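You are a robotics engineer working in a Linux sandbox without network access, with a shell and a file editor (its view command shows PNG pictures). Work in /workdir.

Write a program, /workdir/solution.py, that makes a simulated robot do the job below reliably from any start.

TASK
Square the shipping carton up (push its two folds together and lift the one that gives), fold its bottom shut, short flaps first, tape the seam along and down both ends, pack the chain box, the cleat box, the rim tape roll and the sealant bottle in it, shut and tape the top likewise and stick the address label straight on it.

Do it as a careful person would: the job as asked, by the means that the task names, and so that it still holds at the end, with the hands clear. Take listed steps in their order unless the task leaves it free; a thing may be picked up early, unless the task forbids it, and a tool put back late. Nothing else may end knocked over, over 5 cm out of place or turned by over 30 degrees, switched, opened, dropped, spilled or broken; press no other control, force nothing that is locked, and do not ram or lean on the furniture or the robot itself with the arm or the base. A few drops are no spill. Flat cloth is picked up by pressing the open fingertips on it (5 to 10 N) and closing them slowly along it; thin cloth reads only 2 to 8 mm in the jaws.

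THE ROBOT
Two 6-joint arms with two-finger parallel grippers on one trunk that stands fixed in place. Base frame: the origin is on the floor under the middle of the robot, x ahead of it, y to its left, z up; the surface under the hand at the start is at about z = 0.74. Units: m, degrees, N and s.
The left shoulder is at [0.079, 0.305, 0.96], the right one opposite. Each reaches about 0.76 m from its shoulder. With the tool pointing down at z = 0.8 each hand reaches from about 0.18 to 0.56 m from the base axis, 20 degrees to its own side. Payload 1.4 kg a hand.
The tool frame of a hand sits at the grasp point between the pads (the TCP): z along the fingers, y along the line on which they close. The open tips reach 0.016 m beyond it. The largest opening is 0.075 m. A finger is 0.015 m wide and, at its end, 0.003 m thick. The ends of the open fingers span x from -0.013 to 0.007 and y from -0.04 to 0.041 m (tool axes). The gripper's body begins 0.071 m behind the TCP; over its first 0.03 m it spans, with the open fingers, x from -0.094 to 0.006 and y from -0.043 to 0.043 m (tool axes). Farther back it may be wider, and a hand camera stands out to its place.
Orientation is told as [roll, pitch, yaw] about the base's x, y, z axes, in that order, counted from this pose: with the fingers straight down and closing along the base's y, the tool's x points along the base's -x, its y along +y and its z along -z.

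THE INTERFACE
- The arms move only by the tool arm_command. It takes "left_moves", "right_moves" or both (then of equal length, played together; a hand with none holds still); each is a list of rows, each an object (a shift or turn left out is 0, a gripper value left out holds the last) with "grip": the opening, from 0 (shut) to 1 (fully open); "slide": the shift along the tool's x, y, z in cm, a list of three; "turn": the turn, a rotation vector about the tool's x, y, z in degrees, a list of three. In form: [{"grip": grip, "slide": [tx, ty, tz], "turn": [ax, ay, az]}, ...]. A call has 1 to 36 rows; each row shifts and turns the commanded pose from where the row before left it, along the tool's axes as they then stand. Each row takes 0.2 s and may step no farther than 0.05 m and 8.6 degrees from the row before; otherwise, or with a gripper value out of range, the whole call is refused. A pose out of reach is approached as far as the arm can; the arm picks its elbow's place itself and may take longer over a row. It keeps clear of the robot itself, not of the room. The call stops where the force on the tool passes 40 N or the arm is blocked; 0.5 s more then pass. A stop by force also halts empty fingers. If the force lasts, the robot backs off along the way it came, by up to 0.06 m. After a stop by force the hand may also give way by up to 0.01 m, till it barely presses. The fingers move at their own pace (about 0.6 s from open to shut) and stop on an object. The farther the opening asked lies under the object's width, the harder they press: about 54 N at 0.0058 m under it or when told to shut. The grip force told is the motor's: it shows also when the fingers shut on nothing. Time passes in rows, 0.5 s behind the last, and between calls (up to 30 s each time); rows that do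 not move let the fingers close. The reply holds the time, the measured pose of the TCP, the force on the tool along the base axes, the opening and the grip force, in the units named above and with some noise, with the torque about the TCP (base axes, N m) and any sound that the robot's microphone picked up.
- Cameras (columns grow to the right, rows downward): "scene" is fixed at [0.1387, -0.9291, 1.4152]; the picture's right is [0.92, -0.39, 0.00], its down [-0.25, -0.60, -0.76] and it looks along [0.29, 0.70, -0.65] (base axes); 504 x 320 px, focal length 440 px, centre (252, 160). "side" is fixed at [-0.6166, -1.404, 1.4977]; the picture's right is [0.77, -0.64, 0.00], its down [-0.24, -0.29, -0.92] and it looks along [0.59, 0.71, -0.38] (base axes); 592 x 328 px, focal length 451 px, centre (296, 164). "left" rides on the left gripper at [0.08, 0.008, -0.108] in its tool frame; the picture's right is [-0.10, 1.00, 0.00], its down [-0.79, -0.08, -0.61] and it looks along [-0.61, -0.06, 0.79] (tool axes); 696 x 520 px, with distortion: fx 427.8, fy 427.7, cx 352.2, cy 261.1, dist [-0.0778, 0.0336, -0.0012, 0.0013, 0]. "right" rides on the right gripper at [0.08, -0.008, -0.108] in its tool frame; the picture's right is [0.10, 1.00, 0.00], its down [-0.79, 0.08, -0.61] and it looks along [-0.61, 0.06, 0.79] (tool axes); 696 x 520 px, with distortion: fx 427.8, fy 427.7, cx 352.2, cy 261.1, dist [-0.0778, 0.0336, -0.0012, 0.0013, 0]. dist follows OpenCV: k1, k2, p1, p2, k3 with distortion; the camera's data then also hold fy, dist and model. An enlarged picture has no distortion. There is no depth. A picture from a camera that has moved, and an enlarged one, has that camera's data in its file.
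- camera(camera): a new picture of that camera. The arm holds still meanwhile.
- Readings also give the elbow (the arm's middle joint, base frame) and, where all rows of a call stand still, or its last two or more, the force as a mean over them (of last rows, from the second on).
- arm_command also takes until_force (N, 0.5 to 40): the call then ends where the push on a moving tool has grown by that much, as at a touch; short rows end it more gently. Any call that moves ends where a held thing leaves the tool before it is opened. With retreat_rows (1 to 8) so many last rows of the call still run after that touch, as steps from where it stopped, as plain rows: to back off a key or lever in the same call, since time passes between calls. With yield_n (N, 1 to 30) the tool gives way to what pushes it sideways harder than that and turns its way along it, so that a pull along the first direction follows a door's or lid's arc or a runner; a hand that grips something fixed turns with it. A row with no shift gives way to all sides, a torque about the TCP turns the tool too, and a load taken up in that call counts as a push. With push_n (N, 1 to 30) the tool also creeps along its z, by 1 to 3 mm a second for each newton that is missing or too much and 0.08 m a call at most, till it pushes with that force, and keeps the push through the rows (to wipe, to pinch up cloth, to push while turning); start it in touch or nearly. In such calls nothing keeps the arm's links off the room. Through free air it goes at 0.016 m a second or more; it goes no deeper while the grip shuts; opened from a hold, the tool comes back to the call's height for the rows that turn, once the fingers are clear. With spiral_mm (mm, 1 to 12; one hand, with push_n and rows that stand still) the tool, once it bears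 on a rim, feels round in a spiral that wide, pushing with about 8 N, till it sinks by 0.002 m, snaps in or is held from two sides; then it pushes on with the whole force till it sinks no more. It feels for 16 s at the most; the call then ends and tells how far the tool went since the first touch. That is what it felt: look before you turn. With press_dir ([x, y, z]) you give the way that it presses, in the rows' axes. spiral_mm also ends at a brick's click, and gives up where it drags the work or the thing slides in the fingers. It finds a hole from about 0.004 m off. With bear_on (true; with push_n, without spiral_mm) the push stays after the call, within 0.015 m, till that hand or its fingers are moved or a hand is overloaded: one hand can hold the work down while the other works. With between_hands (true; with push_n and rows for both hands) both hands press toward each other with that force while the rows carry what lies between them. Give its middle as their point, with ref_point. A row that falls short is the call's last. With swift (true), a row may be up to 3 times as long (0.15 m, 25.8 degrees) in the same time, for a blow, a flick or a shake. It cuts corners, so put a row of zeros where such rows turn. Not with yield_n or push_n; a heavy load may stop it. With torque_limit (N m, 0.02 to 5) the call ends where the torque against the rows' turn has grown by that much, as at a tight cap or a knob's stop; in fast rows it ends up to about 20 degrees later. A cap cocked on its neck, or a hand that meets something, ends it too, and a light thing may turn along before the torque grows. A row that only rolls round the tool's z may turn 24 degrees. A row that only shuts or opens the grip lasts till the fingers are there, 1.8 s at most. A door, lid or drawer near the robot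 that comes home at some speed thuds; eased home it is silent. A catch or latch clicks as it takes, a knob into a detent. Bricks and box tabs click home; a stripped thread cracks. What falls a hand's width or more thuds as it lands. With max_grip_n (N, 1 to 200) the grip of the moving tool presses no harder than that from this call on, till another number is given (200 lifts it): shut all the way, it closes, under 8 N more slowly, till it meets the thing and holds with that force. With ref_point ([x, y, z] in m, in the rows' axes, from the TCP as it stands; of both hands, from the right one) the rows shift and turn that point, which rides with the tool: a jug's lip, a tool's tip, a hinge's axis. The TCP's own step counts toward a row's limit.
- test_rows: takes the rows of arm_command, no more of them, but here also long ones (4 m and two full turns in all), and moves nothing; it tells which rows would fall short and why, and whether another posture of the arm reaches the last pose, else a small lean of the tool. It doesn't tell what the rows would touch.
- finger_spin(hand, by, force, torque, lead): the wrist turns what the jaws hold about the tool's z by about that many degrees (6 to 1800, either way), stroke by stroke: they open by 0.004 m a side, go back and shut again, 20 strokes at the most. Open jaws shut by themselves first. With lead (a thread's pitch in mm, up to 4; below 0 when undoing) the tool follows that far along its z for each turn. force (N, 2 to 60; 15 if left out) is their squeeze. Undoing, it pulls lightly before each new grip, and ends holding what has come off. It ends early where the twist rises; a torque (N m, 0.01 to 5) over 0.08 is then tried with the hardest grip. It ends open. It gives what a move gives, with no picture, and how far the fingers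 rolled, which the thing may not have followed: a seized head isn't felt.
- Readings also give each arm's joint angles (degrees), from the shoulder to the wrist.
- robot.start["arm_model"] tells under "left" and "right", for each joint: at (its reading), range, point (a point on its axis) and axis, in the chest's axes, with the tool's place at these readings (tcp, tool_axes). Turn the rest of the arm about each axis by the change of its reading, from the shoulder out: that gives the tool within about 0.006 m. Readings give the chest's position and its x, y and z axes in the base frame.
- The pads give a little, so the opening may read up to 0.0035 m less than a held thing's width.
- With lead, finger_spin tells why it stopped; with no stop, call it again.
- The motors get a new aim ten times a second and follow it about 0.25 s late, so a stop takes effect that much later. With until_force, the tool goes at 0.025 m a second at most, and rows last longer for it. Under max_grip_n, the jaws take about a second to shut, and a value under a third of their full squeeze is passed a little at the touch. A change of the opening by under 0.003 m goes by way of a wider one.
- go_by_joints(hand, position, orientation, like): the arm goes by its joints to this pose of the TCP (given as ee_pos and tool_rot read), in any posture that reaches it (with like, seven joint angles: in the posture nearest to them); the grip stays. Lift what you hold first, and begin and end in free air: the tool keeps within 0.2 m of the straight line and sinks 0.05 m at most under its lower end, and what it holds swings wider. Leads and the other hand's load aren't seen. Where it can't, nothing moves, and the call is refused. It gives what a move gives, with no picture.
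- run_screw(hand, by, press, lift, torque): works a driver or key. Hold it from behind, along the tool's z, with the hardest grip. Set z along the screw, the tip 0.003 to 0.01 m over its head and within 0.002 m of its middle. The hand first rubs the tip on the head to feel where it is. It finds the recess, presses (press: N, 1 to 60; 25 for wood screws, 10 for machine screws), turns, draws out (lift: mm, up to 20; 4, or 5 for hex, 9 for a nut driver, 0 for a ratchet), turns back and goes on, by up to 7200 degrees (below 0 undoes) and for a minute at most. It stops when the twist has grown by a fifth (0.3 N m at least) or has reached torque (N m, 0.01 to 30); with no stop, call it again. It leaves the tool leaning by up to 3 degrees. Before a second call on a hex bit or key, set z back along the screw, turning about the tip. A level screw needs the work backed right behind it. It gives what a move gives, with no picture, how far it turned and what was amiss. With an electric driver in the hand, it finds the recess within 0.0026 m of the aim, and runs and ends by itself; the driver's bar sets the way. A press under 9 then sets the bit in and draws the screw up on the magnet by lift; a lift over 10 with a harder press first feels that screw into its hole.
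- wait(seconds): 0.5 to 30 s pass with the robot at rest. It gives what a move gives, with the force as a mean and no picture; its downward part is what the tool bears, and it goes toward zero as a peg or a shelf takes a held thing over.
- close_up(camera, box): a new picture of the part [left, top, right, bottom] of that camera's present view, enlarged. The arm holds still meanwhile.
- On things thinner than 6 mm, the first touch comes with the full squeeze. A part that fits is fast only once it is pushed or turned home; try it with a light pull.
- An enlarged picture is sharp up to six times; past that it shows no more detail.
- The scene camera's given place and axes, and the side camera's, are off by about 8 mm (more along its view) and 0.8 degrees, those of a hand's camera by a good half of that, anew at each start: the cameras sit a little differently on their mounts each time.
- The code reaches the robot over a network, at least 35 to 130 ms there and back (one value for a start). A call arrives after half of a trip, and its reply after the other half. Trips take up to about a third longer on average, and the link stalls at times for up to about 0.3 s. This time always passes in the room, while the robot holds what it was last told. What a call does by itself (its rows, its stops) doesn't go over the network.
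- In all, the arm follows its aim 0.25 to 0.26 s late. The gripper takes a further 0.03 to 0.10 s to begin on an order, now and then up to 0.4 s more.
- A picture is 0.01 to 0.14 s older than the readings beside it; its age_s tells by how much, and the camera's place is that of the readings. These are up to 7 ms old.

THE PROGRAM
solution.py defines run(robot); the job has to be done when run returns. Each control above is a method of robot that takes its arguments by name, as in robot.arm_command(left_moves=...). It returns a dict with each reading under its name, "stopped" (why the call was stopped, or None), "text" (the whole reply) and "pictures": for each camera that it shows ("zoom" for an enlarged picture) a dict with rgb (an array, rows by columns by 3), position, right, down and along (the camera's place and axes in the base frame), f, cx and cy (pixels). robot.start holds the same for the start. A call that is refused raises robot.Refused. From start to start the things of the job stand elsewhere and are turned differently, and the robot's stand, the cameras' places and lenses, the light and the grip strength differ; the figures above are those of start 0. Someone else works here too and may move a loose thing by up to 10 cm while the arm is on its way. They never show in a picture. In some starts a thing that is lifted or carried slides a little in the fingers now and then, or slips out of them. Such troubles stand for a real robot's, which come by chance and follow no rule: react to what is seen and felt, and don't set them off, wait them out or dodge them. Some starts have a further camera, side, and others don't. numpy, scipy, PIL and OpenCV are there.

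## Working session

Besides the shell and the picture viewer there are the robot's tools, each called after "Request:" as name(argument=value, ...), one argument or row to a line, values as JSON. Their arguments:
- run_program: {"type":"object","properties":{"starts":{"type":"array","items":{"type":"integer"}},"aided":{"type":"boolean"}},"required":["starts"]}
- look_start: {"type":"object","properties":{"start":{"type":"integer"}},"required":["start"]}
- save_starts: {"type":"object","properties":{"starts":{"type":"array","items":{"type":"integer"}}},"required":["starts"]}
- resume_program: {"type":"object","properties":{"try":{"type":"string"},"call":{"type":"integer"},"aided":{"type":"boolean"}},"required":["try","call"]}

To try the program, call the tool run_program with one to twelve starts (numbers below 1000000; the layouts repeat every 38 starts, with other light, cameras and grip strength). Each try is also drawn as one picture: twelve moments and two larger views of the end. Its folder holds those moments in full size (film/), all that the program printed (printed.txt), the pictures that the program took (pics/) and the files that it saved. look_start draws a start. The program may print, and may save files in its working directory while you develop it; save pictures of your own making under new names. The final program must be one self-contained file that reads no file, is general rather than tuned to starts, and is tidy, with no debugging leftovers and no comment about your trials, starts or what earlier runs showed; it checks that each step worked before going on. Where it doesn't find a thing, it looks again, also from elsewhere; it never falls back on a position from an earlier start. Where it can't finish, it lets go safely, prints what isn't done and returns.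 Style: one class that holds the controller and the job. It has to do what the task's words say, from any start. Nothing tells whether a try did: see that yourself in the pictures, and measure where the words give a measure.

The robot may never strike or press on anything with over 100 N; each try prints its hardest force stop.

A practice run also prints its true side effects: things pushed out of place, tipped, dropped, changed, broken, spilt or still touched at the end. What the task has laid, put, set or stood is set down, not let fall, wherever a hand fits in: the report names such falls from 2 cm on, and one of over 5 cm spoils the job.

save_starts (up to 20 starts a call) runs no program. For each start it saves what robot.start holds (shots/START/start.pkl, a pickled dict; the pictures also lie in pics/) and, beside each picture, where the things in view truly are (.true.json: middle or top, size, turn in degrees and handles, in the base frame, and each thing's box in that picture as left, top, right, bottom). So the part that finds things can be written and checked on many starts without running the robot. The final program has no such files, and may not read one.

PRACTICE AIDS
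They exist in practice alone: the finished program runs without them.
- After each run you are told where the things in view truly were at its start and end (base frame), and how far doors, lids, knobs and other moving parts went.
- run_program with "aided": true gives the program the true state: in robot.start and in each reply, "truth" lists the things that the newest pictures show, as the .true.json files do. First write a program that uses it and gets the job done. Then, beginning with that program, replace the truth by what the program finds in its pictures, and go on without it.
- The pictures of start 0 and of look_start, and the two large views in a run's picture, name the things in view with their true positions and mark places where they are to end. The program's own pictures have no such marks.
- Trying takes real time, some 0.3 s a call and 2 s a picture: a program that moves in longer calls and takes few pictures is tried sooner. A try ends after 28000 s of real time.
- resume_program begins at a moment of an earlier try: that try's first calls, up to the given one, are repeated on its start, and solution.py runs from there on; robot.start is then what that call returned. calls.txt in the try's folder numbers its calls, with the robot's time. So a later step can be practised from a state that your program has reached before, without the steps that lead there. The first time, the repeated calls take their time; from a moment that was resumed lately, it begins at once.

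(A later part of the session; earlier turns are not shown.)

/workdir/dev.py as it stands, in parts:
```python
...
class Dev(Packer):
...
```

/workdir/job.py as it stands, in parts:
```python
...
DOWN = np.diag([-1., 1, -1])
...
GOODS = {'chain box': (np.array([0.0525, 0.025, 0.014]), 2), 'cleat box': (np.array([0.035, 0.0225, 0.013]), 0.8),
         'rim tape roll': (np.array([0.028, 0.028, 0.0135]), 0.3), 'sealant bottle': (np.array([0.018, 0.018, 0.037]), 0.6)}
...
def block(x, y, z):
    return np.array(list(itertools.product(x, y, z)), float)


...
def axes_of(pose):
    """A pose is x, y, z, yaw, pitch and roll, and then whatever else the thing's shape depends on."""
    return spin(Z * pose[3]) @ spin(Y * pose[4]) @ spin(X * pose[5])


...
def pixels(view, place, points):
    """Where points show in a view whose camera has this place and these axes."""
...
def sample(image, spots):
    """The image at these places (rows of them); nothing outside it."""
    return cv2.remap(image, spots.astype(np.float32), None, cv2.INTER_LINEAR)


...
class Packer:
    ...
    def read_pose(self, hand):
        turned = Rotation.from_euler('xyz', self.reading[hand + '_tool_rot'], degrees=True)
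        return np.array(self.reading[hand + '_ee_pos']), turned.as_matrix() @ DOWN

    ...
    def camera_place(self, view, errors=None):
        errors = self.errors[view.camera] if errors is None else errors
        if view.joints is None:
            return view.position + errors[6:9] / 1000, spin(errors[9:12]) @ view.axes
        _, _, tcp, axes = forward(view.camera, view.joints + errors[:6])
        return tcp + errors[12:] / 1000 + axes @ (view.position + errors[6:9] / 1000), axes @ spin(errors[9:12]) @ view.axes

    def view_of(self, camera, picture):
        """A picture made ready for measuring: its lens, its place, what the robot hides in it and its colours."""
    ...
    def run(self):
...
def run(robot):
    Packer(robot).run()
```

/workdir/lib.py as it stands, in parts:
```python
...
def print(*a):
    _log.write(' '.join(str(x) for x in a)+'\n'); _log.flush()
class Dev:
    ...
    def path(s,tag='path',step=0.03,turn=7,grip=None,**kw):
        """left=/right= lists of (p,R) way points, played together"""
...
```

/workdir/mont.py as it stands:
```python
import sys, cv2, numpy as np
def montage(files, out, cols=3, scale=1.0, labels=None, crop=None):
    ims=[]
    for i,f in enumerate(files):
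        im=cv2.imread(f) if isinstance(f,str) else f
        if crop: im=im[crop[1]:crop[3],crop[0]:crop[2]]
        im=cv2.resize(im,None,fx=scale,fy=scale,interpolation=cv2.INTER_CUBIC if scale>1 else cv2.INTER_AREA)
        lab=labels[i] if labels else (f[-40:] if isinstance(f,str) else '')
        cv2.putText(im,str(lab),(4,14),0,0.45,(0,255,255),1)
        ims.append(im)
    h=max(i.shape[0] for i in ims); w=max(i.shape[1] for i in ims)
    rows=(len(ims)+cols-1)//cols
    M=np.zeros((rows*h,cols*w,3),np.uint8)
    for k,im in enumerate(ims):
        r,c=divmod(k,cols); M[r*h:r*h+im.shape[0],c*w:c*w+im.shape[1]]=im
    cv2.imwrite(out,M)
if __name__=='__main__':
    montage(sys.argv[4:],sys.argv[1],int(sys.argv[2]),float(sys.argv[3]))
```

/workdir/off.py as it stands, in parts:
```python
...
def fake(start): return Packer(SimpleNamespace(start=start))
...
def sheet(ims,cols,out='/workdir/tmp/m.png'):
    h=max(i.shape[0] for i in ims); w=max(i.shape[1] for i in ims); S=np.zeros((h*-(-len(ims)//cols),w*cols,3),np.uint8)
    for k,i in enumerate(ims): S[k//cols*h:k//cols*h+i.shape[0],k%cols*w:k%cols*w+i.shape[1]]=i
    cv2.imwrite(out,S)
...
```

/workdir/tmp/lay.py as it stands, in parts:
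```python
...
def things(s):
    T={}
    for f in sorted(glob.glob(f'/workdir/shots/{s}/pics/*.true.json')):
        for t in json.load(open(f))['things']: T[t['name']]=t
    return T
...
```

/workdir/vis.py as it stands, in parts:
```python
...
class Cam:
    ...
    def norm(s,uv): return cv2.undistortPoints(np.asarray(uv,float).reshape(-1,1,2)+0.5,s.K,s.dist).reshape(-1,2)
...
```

```bash
cd /workdir && sed -n '150,160p;394,405p;423,458p;588,617p;741,779p;893,929p;1054,1117p' job.py
```

```text
    x = unit(x - z * np.dot(x, z))
    return np.array([x, cross(z, x), z]).T


def tool(bearing, along, across, camera):
    """Tool axes: the fingers lean along a bearing and to the right of it; the camera's side is turned from it."""
    lean = heading(bearing) * along + heading(bearing - 90) * across
    return spin(cross(lean, Z)) @ frame(-Z, heading(bearing + camera))


def proud(axes, way):
def paint(image, spots, value):
    cv2.fillConvexPoly(image, cv2.convexHull(np.clip(spots * 16, -1e6, 1e6).round().astype(np.int32)), value, shift=4)


def render(size, spots, corners, parts, eye):
    """A picture with 2 where a thing shows its colour, 1 where it shows its other parts and 0 elsewhere."""
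    image = np.zeros(size, np.uint8)
    for a, b, painted in sorted(parts, key=lambda part: -np.linalg.norm(corners[part[0]:part[1]].mean(0) - eye)):
        paint(image, spots[a:b], 1 + painted)
    return image


class Packer:
    """The controller of both arms and the steps of the job."""

    def __init__(self, robot):
        self.robot = robot
        self.reading = robot.start
        self.errors = {camera: np.zeros(15) for camera in (*HANDS, *robot.start['pictures'])}
        self.mount = dict.fromkeys(HANDS, NONE)
        self.point = {hand: TIP for hand in HANDS}
        self.load = {hand: (0, NONE) for hand in HANDS}
        self.cargo = {hand: np.zeros((0, 4)) for hand in HANDS}
        self.things, self.held, self.lenses = {}, {}, {}
        self.fixtures = [TABLE_TOP]
        self.front = self.bare = self.gun_home = self.former = self.seen_at = self.laying = None
        self.adrift, self.lost, self.undone = set(), set(), []
        self.heard, self.failures, self.strips = '', 0, 0
        self.random = np.random.default_rng(0)
        self.sent = {hand: self.read_pose(hand) for hand in HANDS}
        self.goal = {hand: (*self.pose(hand), NONE) for hand in HANDS}

    # ---- arms ----

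    def call(self, control, **arguments):
        try:
            reply = getattr(self.robot, control)(**arguments)
        except self.robot.Refused as refusal:
            raise Trouble(f'the robot refused a move: {refusal}') from refusal
        self.heard += ''.join(line for line in reply.get('text', '').splitlines() if 'heard' in line)
        if 'left_ee_pos' in reply:
            self.reading = reply
        return reply

    def read_pose(self, hand):
        turned = Rotation.from_euler('xyz', self.reading[hand + '_tool_rot'], degrees=True)
        return np.array(self.reading[hand + '_ee_pos']), turned.as_matrix() @ DOWN

    def obstacles(self, *but):
        offset = np.mean([self.errors[hand][12:] for hand in HANDS], axis=0) / 1000
        trunk = [(centre + offset, axes, half) for centre, axes, half in TRUNK]
        return stack(self.fixtures + trunk + [box for name, pose in self.things.items() if name not in but for box in bounds(name, pose)])

    def body(self, hand, opening=None):
        return np.vstack([hand_balls(self.opening(hand) if opening is None else opening), self.cargo[hand]])

    def balls(self, hand, q, body):
        return arm_balls(hand, q, body) + [*self.errors[hand][12:] / 1000, 0]

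    def other_arm(self, hand):
        other = HANDS[hand == 'left']
        q = self.solve(other, *self.goal[other][:2])[0]
        return np.vstack([self.balls(other, q, self.body(other)), pillar(other, q)])

    def room(self, hand, q, body, boxes, other):
        """How far the arm keeps from the boxes, from the other arm and from itself."""
        balls = self.balls(hand, q, body)
        return min(box_gaps(balls, boxes).min(), ball_gap(balls, other), ball_gap(balls[:len(body) + 3], pillar(hand, q)))

    def fit(self, hand, poses, body, boxes):
        """How well the hand fits at these poses, its very tips on the table if need be: millimetres of room or degrees of reach."""
        solved = [self.solve(hand, *pose[:2]) for pose in poses]
        margin = min(margin for _, margin in solved) - 4
        if margin < 0:
            return margin - 50
        lift = np.outer(np.r_[body[:, 3] < 0.003, np.zeros(len(ARM_BALLS))], [0, 0, 0.01, 0])
        return min(margin, *(box_gaps(self.balls(hand, q, body) + lift, boxes).min() * 1000 for q, _ in solved))

    def camera_place(self, view, errors=None):
        errors = self.errors[view.camera] if errors is None else errors
        if view.joints is None:
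            return view.position + errors[6:9] / 1000, spin(errors[9:12]) @ view.axes
        _, _, tcp, axes = forward(view.camera, view.joints + errors[:6])
        return tcp + errors[12:] / 1000 + axes @ (view.position + errors[6:9] / 1000), axes @ spin(errors[9:12]) @ view.axes

    def view_of(self, camera, picture):
        """A picture made ready for measuring: its lens, its place, what the robot hides in it and its colours."""
        view = SimpleNamespace(
            camera=camera, rgb=picture['rgb'], position=np.array(picture['position']), joints=None,
            axes=Rotation.from_matrix(np.column_stack([picture[k] for k in ('right', 'down', 'along')])).as_matrix(),
            focal=np.array([picture['f'], picture.get('fy', picture['f'])]), centre=np.array([picture['cx'], picture['cy']]) - 0.5,
            distortion=picture.get('dist', [0] * 4)[:4], free=np.full(picture['rgb'].shape[:2], 255, np.uint8))
        if camera in HANDS:
            tcp, axes = self.read_pose(camera)
            view.position, view.axes = (view.position - tcp) @ axes + self.mount[camera], axes.T @ view.axes
            for part in finger_shape(self.opening(camera))[0]:
                paint(view.free, pixels(view, (view.position, view.axes), part), 0)
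            view.joints, view.free = inverse(camera, tcp, axes)[0], cv2.erode(view.free, np.ones((9, 9)))
            view.free[round(len(view.free) * 0.77):] = 0
        place = self.camera_place(view)
        rim = np.array([place[1] @ heading(a) for a in range(0, 360, 45)])
        for hand in set(HANDS) - {camera}:
            q = self.joints(hand)
            balls = self.balls(hand, q, hand_balls(self.opening(hand)))
            for group in *np.split(balls, [15, 30, 42, 46, 51, 53]), *np.split(pillar(hand, q)[[0, 1, 1, -1]], 2):
                group = group[(group[:, :3] - place[0]) @ place[1][:, 2] > 0.02]
                if len(group):
                    paint(view.free, pixels(view, place, (group[:, None, :3] + (group[:, 3, None, None] + 0.008) * rim).reshape(-1, 3)), 0)
        logs = np.log(cv2.GaussianBlur(view.rgb.astype(np.float32), (0, 0), 0.7) + 5)
        tint = np.array([logs[..., 0] - logs[..., 1], logs[..., 2] - logs[..., 1]])
        grey = (np.hypot(*tint) < 0.27) & (view.free > 0) & (logs[..., 1] > 3.7) & (logs.max(2) < 5.5)
        view.tint = (tint - np.median(tint[:, grey], axis=1)[:, None, None] if grey.any() else tint).astype(np.float16)
        spots = pixels(view, place, block(np.arange(0.32, 0.58, 0.005), np.arange(-0.6, 0.5, 0.005), [TABLE]))[None]
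        table = sample(view.rgb, spots)[sample(grey.astype(np.uint8), spots) > 0]
        view.brightness = float(np.median(table if len(table) > 50 else view.rgb))
        return view

    def find_fingers(self, hand, picture):
        """Works out from where its own fingers show how a hand's camera sits on its mount."""
        view = self.view_of(hand, picture)
        view.joints, view.free[:round(len(view.free) * 0.74)] = None, 255
        fit = self.refine('fingers', np.r_[np.zeros(6), self.opening(hand)], np.r_[[0.005] * 3, np.zeros(4)], [view],
                          (0.015, 0.012, 0.006, 0.003, 0.002, 0.001))
        self.mount[hand] = -fit.pose[:3]

    def calibrate(self, pose, views):
        """Works out from views of the flat carton how the arms and cameras differ from what they tell."""
        flat = SimpleNamespace(name='flat carton', pose=pose, guess=pose, doubt=np.array([0.05, 0.05, 0, 10, 0, 0, 0]))
        for reach in (0.12, 0.06, 0.06):
            flat.sights = []
            for view in views:
                own = self.search(flat.name, flat.pose, [view], reach, range(-12, 13, 3))
                own = self.refine(flat.name, own, np.array([0.03, 0.03, 0.02, 6, 6, 6, 0]), [view], (0.03, 0.02, 0.012, 0.006, 0.003))
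                flat.sights += own.sights * bool(own.share > 0.55)
            self.adjust([flat], tuple(self.errors))
            self.look_again(flat, views, 0.005)
            self.adjust([flat], tuple(self.errors))
        return flat

    def recalibrate(self, views):
        """Makes the models of the arms and cameras agree on all things in these views."""
        fits = [SimpleNamespace(name=name, pose=pose, guess=pose, doubt=doubt_of(name, pose)) for name, pose in self.things.items()]
        for reach in (0.008, 0.005, 0.004):
            for fit in fits:
                self.look_again(fit, views, reach)
            self.adjust(fits, tuple(self.errors))
        self.things = {fit.name: fit.pose for fit in fits}
        self.goal = {hand: (*self.pose(hand), NONE) for hand in HANDS}

    # ---- looking for things ----

    def picture(self, hand):
        return self.view_of(hand, self.call('camera', camera=hand)['pictures'][hand])

    def map_table(self, views):
        """Finds the table's front edge, and how far each spot of it is from things that are none of the job's."""
        cells = block(np.arange(0, 1, CELL), np.arange(-0.8, 0.8, CELL), [TABLE]).reshape(round(1 / CELL), -1, 3)
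        bare, steps = np.zeros(cells.shape[:2], bool), []
        for view in views:
            spots = pixels(view, self.camera_place(view), cells)
            seen = sample(view.free, spots) > 250
            logs = np.log(sample(view.rgb, spots) + 5.)
            tint = np.hypot(*(sample(part.astype(np.float32), spots) for part in view.tint))
            bare |= seen & (tint < 0.1) & (np.abs(logs.mean(2) - np.log(view.brightness + 5) + 0.1) < 0.35)
            steps.append(np.where(seen[2:] & seen[:-2], np.abs(logs[2:] - logs[:-2]).max(2).clip(0, 0.25), np.nan))
        steps, rows = np.array(steps), np.arange(round(0.1 / CELL), round(0.36 / CELL))
        self.front = (1 + rows[(np.nansum(steps, (0, 2)) / (np.isfinite(steps).sum((0, 2)) + 100))[rows].argmax()]) * CELL
        boxes = stack(box for name, pose in self.things.items() for box in bounds(name, pose))
        known = np.array([box_gaps(np.insert(row + Z * 0.01, 3, 0.02, axis=1), boxes) < 0 for row in cells])
        bare = cv2.morphologyEx((bare | known | (cells[..., 0] < self.front + 0.015)).astype(np.uint8), cv2.MORPH_CLOSE, np.ones((3, 3)))
        self.bare = cv2.distanceTransform(bare, cv2.DIST_L2, 5) * CELL

    def clutter_gap(self, balls):
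        """How far those of the balls that are low over the table keep from other people's things."""
        low = balls[balls[:, 2] - balls[:, 3] < TABLE + 0.035]
        return (sample(self.bare, (low[None, :, 1::-1] + [0.8, 0]) / CELL)[0] - low[:, 3]).min() if len(low) else 1

    def survey(self):
        """Pictures the table from many places, calibrates the arms and cameras, and finds everything."""
        if not self.lenses:
            for hand in HANDS:
                self.find_fingers(hand, self.robot.start['pictures'][hand])
            self.lenses = {camera: self.view_of(camera, picture) for camera, picture in self.robot.start['pictures'].items()}
        self.things, self.fixtures, views = {}, [TABLE_TOP], list(self.lenses.values())
        flat = self.search('flat carton', np.array([0.45, -0.2, TABLE, -90, 0, 0, 2]), views, 0.25, range(-60, 61, 6))
        corners = solids('flat carton', flat)[0][::3]
        card = np.array([corners[:, 0].max(), flat[1] - 0.05, TABLE, 0, -60, 0])
        self.fixtures = [(TABLE_TOP[0] + Z * 0.08, *TABLE_TOP[1:]), *(bounds('card', card + np.r_[Y * y, NONE])[0] for y in (-0.2, 0.2, 0.6))]
        self.rest('left')
        for _ in range(5):
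            views += self.peer('right', corners, views)
        for _ in range(2):
            views += self.peer('right', block((0.33, 0.63), flat[1] - np.array([0.25, 0.45]), [TABLE]), views)
        self.rest('right')
        views += self.overviews(corners) + self.overviews(block((0.3, 0.8), (-0.6, 0.4), (TABLE, TABLE + 0.1)))
        for _ in range(4):
            views += self.peer('left', corners, views)
        for y in (0.2, 0.3, 0.4, 0.5):
            views += self.peer('left', block((0.3, 0.45, 0.6), flat[1] + y + np.array([-0.1, 0.1]), [TABLE]), views)
        self.fixtures = [TABLE_TOP]
        fit = self.calibrate(flat, views)
        if fit.share < 0.5:
            raise Trouble('the flat carton is not to be found')
        self.things['flat carton'], self.goal = fit.pose, {hand: (*self.pose(hand), NONE) for hand in HANDS}
        guesses = {'card': (card + np.r_[0.04, np.zeros(5)], 0.2, 0), 'tape gun': ([0.48, flat[1] - 0.4, TABLE + 0.029, 0, 0, 0], 0.2, 180),
                   'address label': ([0.55, flat[1] + 0.3, TABLE + 0.075, -90, 0, 0], 0.22, 60),
                   **{name: ([0.45, flat[1] + 0.3, TABLE + half[2], 0, 0, 0], 0.26, 90) for name, (half, _) in GOODS.items()}}
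        for name, (guess, reach, swing) in guesses.items():
            if not self.find(name, views, [np.array(guess)], reach, swing):
                self.look_for(name, [np.array(guess)], swing)
        self.recalibrate(views)
        self.gun_home = self.things['tape gun']
        self.fixtures += bounds('card', np.r_[self.things['card'][:3] + Y * CARD_SPACING, card[3:]])
        self.map_table(views)

    # ---- the carton ----

    @property
```

Request:
save_starts(
  starts=[247],
)

```text
shots/247: start.pkl, pics/000_scene.true.json, pics/000_right.true.json, pics/000_left.true.json, pics/000_side.true.json
```

```bash
cd /workdir && cat > tmp/up1.py <<'E'
from off import *
import job
start=pickle.load(open('/workdir/shots/247/start.pkl','rb')); P=fake(start)
def load(name):
    m=json.load(open(f'/workdir/runs/088_start247/pics/{name}.json')); m=dict(m,rgb=cv2.imread(f'/workdir/runs/088_start247/pics/{name}.png')[...,::-1].copy())
    return m
if __name__=='__main__':
    print({k:v for k,v in load('943_right').items() if k!='rgb'}); print({k:v for k,v in start['pictures']['right'].items() if k!='rgb'})
    fs=sorted([f.split('/')[-1][:-4] for f in glob.glob('/workdir/runs/088_start247/pics/*.png')],key=lambda f:int(f.split('_')[0])); print([f for f in fs if int(f.split('_')[0])>930])
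    import subprocess; subprocess.run(['python3','mont.py','tmp/m247.png','6','0.36']+[f'runs/088_start247/pics/{f}.png' for f in fs if int(f.split('_')[0])>953 and 'right' in f])
E
./py tmp/up1.py; cat runs/088_start247/pics/940_zoom.json
```

```text
{'position': [0.4535, -0.4288, 1.2018], 'right': [-0.9541, -0.1794, -0.2394], 'down': [-0.1428, 0.9763, -0.1626], 'along': [0.263, -0.121, -0.9572], 'f': 427.8, 'cx': 352.2, 'cy': 261.1, 'fy': 427.7, 'dist': [-0.0778, 0.0336, -0.0012, 0.0013, 0], 'model': 'radial', 'age_s': 0.103}
{'position': array([ 0.2584, -0.3283,  1.0853]), 'right': array([-0.1025,  0.9948,  0.0015]), 'down': array([0.7867, 0.0801, 0.6122]), 'along': array([ 0.6089,  0.0639, -0.7907]), 'f': 427.8, 'cx': 352.2, 'cy': 261.1, 'fy': 427.7, 'dist': array([-0.0778,  0.0336, -0.0012,  0.0013,  0.    ]), 'model': 'radial', 'age_s': 0.112}
['932_right', '933_zoom', '934_zoom', '936_right', '939_right', '940_zoom', '941_zoom', '943_right', '949_right', '950_zoom', '951_zoom', '953_right', '955_right', '956_zoom', '957_zoom', '959_right', '965_right', '966_zoom', '967_zoom', '969_right', '971_right', '972_zoom', '973_zoom', '975_right', '982_right', '983_zoom', '984_zoom', '986_right', '988_right', '989_zoom', '990_zoom', '992_right', '998_right', '999_zoom', '1000_zoom', '1002_right', '1004_right', '1005_zoom', '1006_zoom', '1009_right', '1016_right', '1017_zoom', '1018_zoom', '1021_right', '1023_right', '1024_zoom', '1025_zoom', '1027_right', '1033_right', '1034_zoom', '1035_zoom', '1037_right', '1039_right', '1040_zoom', '1041_zoom', '1043_right', '1048_right', '1049_zoom', '1050_zoom', '1052_right', '1054_right', '1055_zoom', '1056_zoom', '1058_right', '1064_right', '1065_zoom', '1066_zoom', '1069_right', '1071_right', '1072_zoom', '1073_zoom', '1075_right']
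{"position": [-0.0344, 0.3943, 1.6213], "right": [-0.7788, -0.6272, 0.0], "down": [-0.4501, 0.5588, -0.6966], "along": [0.4369, -0.5425, -0.7175], "f": 1593.9, "cx": 112.4, "cy": 381.2, "age_s": 0.129}
```

View /workdir/tmp/m247.png

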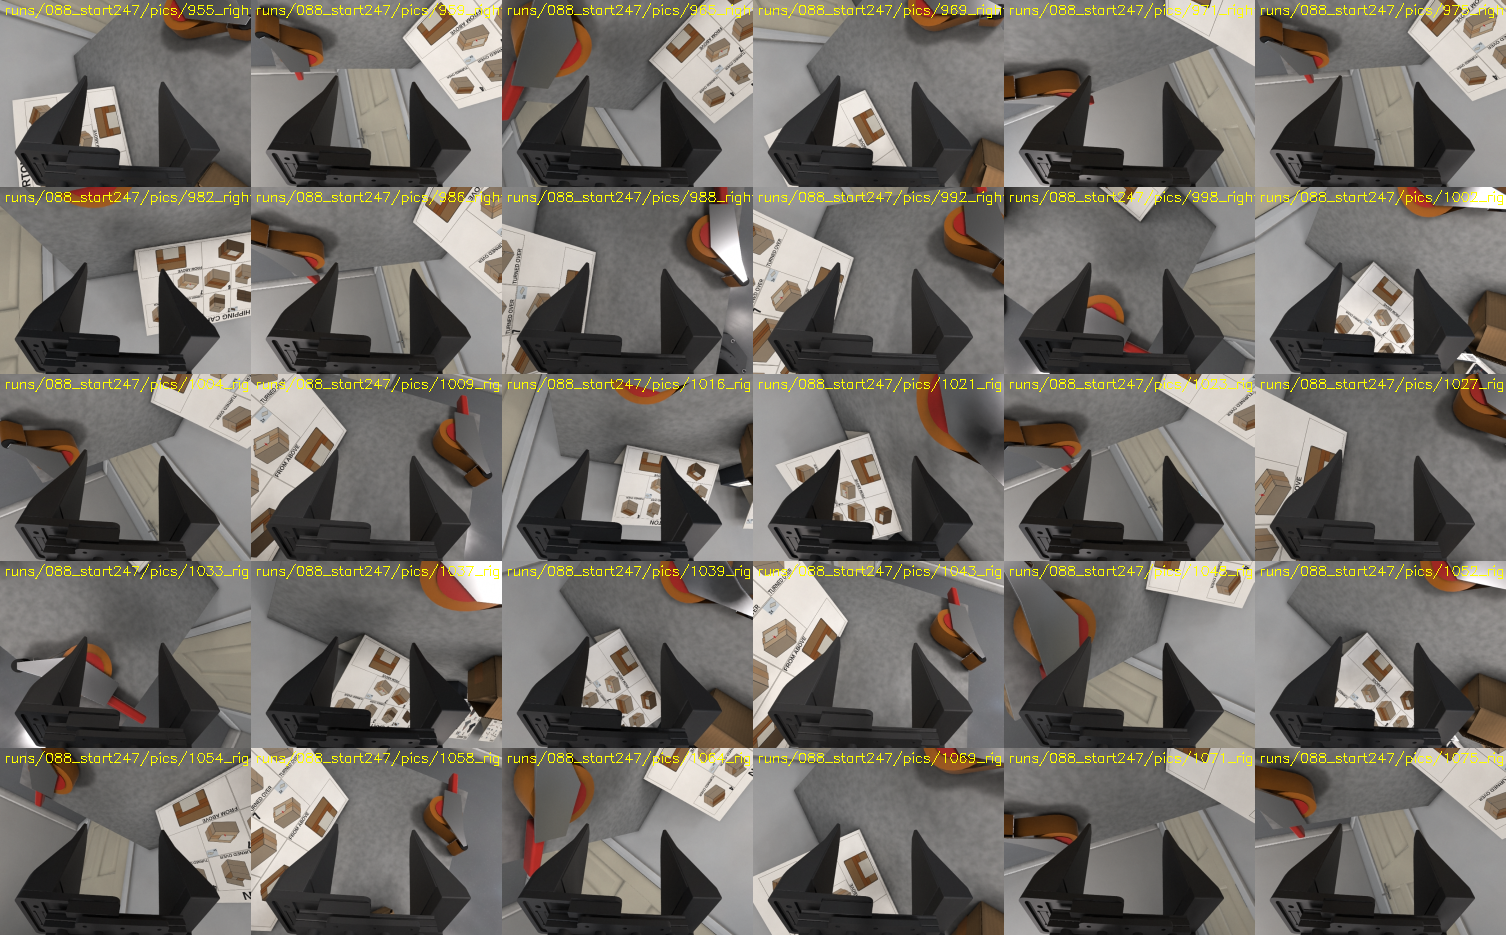

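```bash
cd /workdir && cat > solution.py <<'E'
import sys; sys.path.insert(0,'/workdir')
from dev import *
def run(robot):
    Dev(robot,tries=4,last=0).run()
E
```

```text
(no output)
```

Request:
run_program(
  starts=[247],
  aided=true,
)

```text
start 247: the program ran to its end; ended at 144 s after 43 calls; force stops 0; side effects: none; picture: runs/090_start247/film.png
truly, at the start (base frame, m): shipping carton middle [0.499, -0.289, 0.742], turned -107.0 degrees; chain box middle [0.523, 0.035, 0.754], turned 71.0 degrees; shipping carton inside top [0.454, -0.275, 0.818], turned -107.0 degrees; cleat box middle [0.376, 0.085, 0.753], turned 51.0 degrees; rim tape roll middle [0.374, -0.067, 0.753], turned 24.0 degrees; sealant bottle middle [0.499, -0.065, 0.777], turned 111.0 degrees; address label middle [0.658, 0.0, 0.815], turned -94.0 degrees; shipping carton back bottom flap middle [0.369, -0.406, 0.751], turned to 0.0 degrees (shut 90.0, open 0.0); shipping carton front bottom flap middle [0.411, -0.263, 0.742], turned to 0.0 degrees (shut 90.0, open 0.0); shipping carton left bottom flap middle [0.424, -0.235, 0.748], turned to 0.0 degrees (shut 90.0, open 0.0); shipping carton right bottom flap middle [0.364, -0.436, 0.744], turned to -0.0 degrees (shut 90.0, open 0.0); shipping carton back wall middle [0.456, -0.432, 0.751], turned to 178.0 degrees (shut 90.0, open 0.0); shipping carton left wall middle [0.507, -0.26, 0.748], turned to 2.0 degrees (shut 90.0, open 0.0); shipping carton right wall middle [0.447, -0.462, 0.744], turned to 2.0 degrees (shut 90.0, open 0.0); pad board middle [0.5, 0.515, 0.752], turned -90.0 degrees; shipping carton back top flap middle [0.544, -0.459, 0.751], turned to 0.0 degrees (shut 90.0, open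 0.0)
truly, at the end (base frame, m): chain box middle [0.523, 0.035, 0.754], turned 71.0 degrees; shipping carton inside top [0.454, -0.275, 0.818], turned -107.0 degrees; cleat box middle [0.376, 0.085, 0.753], turned 51.0 degrees; rim tape roll middle [0.374, -0.067, 0.753], turned 24.0 degrees; sealant bottle middle [0.499, -0.065, 0.777], turned 111.0 degrees; address label middle [0.658, 0.0, 0.815], turned -94.0 degrees; shipping carton right bottom flap middle [0.364, -0.436, 0.744], turned to -0.0 degrees (shut 90.0, open 0.0); shipping carton back bottom flap middle [0.369, -0.406, 0.751], turned to 0.0 degrees (shut 90.0, open 0.0)
truly, parts that move: shipping carton back bottom flap turns from 90 (shut) to 0 (open) degrees: 0 at the start, 0 to 0 on the way, 0 at the end; shipping carton front bottom flap turns from 90 (shut) to 0 (open) degrees: 0 at the start, 0 to 0 on the way, 0 at the end; shipping carton left bottom flap turns from 90 (shut) to 0 (open) degrees: 0 at the start, 0 to 0 on the way, 0 at the end; shipping carton right bottom flap turns from 90 (shut) to 0 (open) degrees: -0 at the start, -0 to -0 on the way, -0 at the end; shipping carton back wall turns from 90 (shut) to 0 (open) degrees: 178 at the start, 178 to 178 on the way, 178 at the end; shipping carton left wall turns from 90 (shut) to 0 (open) degrees: 2 at the start, 2 to 2 on the way, 2 at the end; shipping carton right wall turns from 90 (shut) to 0 (open) degrees: 2 at the start, 2 to 2 on the way, 2 at the end; shipping carton back top flap turns from 90 (shut) to 0 (open) degrees: 0 at the start, 0 to 0 on the way, 0 at the end
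```

```bash
cd /workdir && cat runs/090_start247/log.txt | cut -c1-220; cat > tmp/up1.py <<'E'
from off import *
import job
start=pickle.load(open('/workdir/shots/247/start.pkl','rb')); P=fake(start)
state=pickle.load(open('/workdir/runs/090_start247/state1.pkl','rb'))
for k in('errors','mount','lenses','things','fixtures','front','bare','gun_home'): setattr(P,k,state[k])
OFF=state['offset']
for k in [*GOODS,'flat carton','tape gun']: P.things.pop(k)
def load(name):
    m=json.load(open(f'/workdir/runs/088_start247/pics/{name}.json')); m=dict(m,rgb=cv2.imread(f'/workdir/runs/088_start247/pics/{name}.png')[...,::-1].copy())
    A=Rotation.from_matrix(np.column_stack([m[k] for k in ('right','down','along')])).as_matrix()
    P.reading=start
    if 'zoom' in name:
        cam=min(('scene','side'),key=lambda c:np.linalg.norm(start['pictures'][c]['position']-m['position'])); return P.view_of(cam,m)
    s=start['pictures']['right']; A0=Rotation.from_matrix(np.column_stack([s[k] for k in ('right','down','along')])).as_matrix()
    t0,R0=P.read_pose('right'); R=A@A0.T@R0; t=m['position']-R@R0.T@(s['position']-t0)
    P.reading=dict(start,right_ee_pos=t,right_tool_rot=Rotation.from_matrix(R@DOWN.T).as_euler('xyz',degrees=True))
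    return P.view_of('right',m)
TRUE=np.r_[np.array([.372,-.654,.767])+OFF,97,0,180]
if __name__=='__main__':
    ims=[]
    for n in ('943_right','1033_right','1043_right','1058_right','1064_right','949_right'):
        v=load(n); xs=np.arange(-.2,.2,.0005); ys=np.arange(-.1,.1,.0005)
        pts=TRUE[:3]+block(xs,ys,[-.028]).reshape(len(xs),-1,3).transpose(1,0,2)@axes_of(TRUE).T
        im=sample(v.rgb,pixels(v,P.camera_place(v),pts))[...,::-1].copy().astype(np.uint8); T=lambda x,y:(int((x+.2)*2000),int((y+.1)*2000))
        cv2.circle(im,T(.0364,.01),110,(0,255,0),1); cv2.circle(im,T(.0364,.01),71,(0,255,0),1); cv2.circle(im,T(.1415,-.051),24,(0,255,0),1); cv2.rectangle(im,T(-.151,-.0275),T(-.023,-.0075),(0,255,0),1)
        for x in np.arange(-.15,.2,.05):
            for y in(-.05,0,.05): cv2.drawMarker(im,T(x,y),(255,255,0),0,8)
        ims.append(im)
    sheet(ims,2)
E
./py tmp/up1.py
```

```text
== 0 look over the table [call 0, t 0, real 0, cpu 1]
   [38] calib flat carton 23v 0.98/2979 u5.4 [493 -288 740] -106  err [-6 1 -2] 0.5
   [38] found card 23v 0.84/955 u0.3 [666 -338 740] 1  
   [38] found tape gun 23v 0.95/568 u0.3 [504 -673 769] 11  err [-5 3 0] 0.7
   [38] found address label 23v 0.83/212 u0.5 [650 2 813] -93  err [-8 2 -2] 0.7
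   [38] found chain box 23v 0.80/378 u0.3 [517 36 753] 71  err [-6 1 -1] 0.2
   [38] found cleat box 23v 0.84/268 u0.3 [372 87 753] 51  err [-4 2 0] -0.3
   [38] found rim tape roll 23v 0.97/410 u0.2 [370 -67 754] 0  err [-4 0 1] 0.0
   [38] found sealant bottle 23v 0.84/343 u0.3 [494 -65 776] 0  err [-5 0 -1] 0.0
   recalib [-6, 1, 0] [-0.1, 1.5, 0.9, -1.0, 0.6, -0.3, -2.5, -2.2, 12.7] [-0.0, -0.1, 0.7, -0.4, -0.8, -1.8, -0.8, -0.1, 2.6]
    carton [0 0 -2] 0.6 card gun [2 1 0] 1.3 label [0 1 -3] 0.3 chain [0 0 -1] 0.6 cleat [1 0 1] -0.4 roll [1 -1 1] 0.0 bottle [1 -1 -2] 0.0
   front 0.295
        bB=0 rB=-0 None
== end call 38
The carton is packed, taped and labelled.
finished t 144 real 131 cpu 34 mem 192
```

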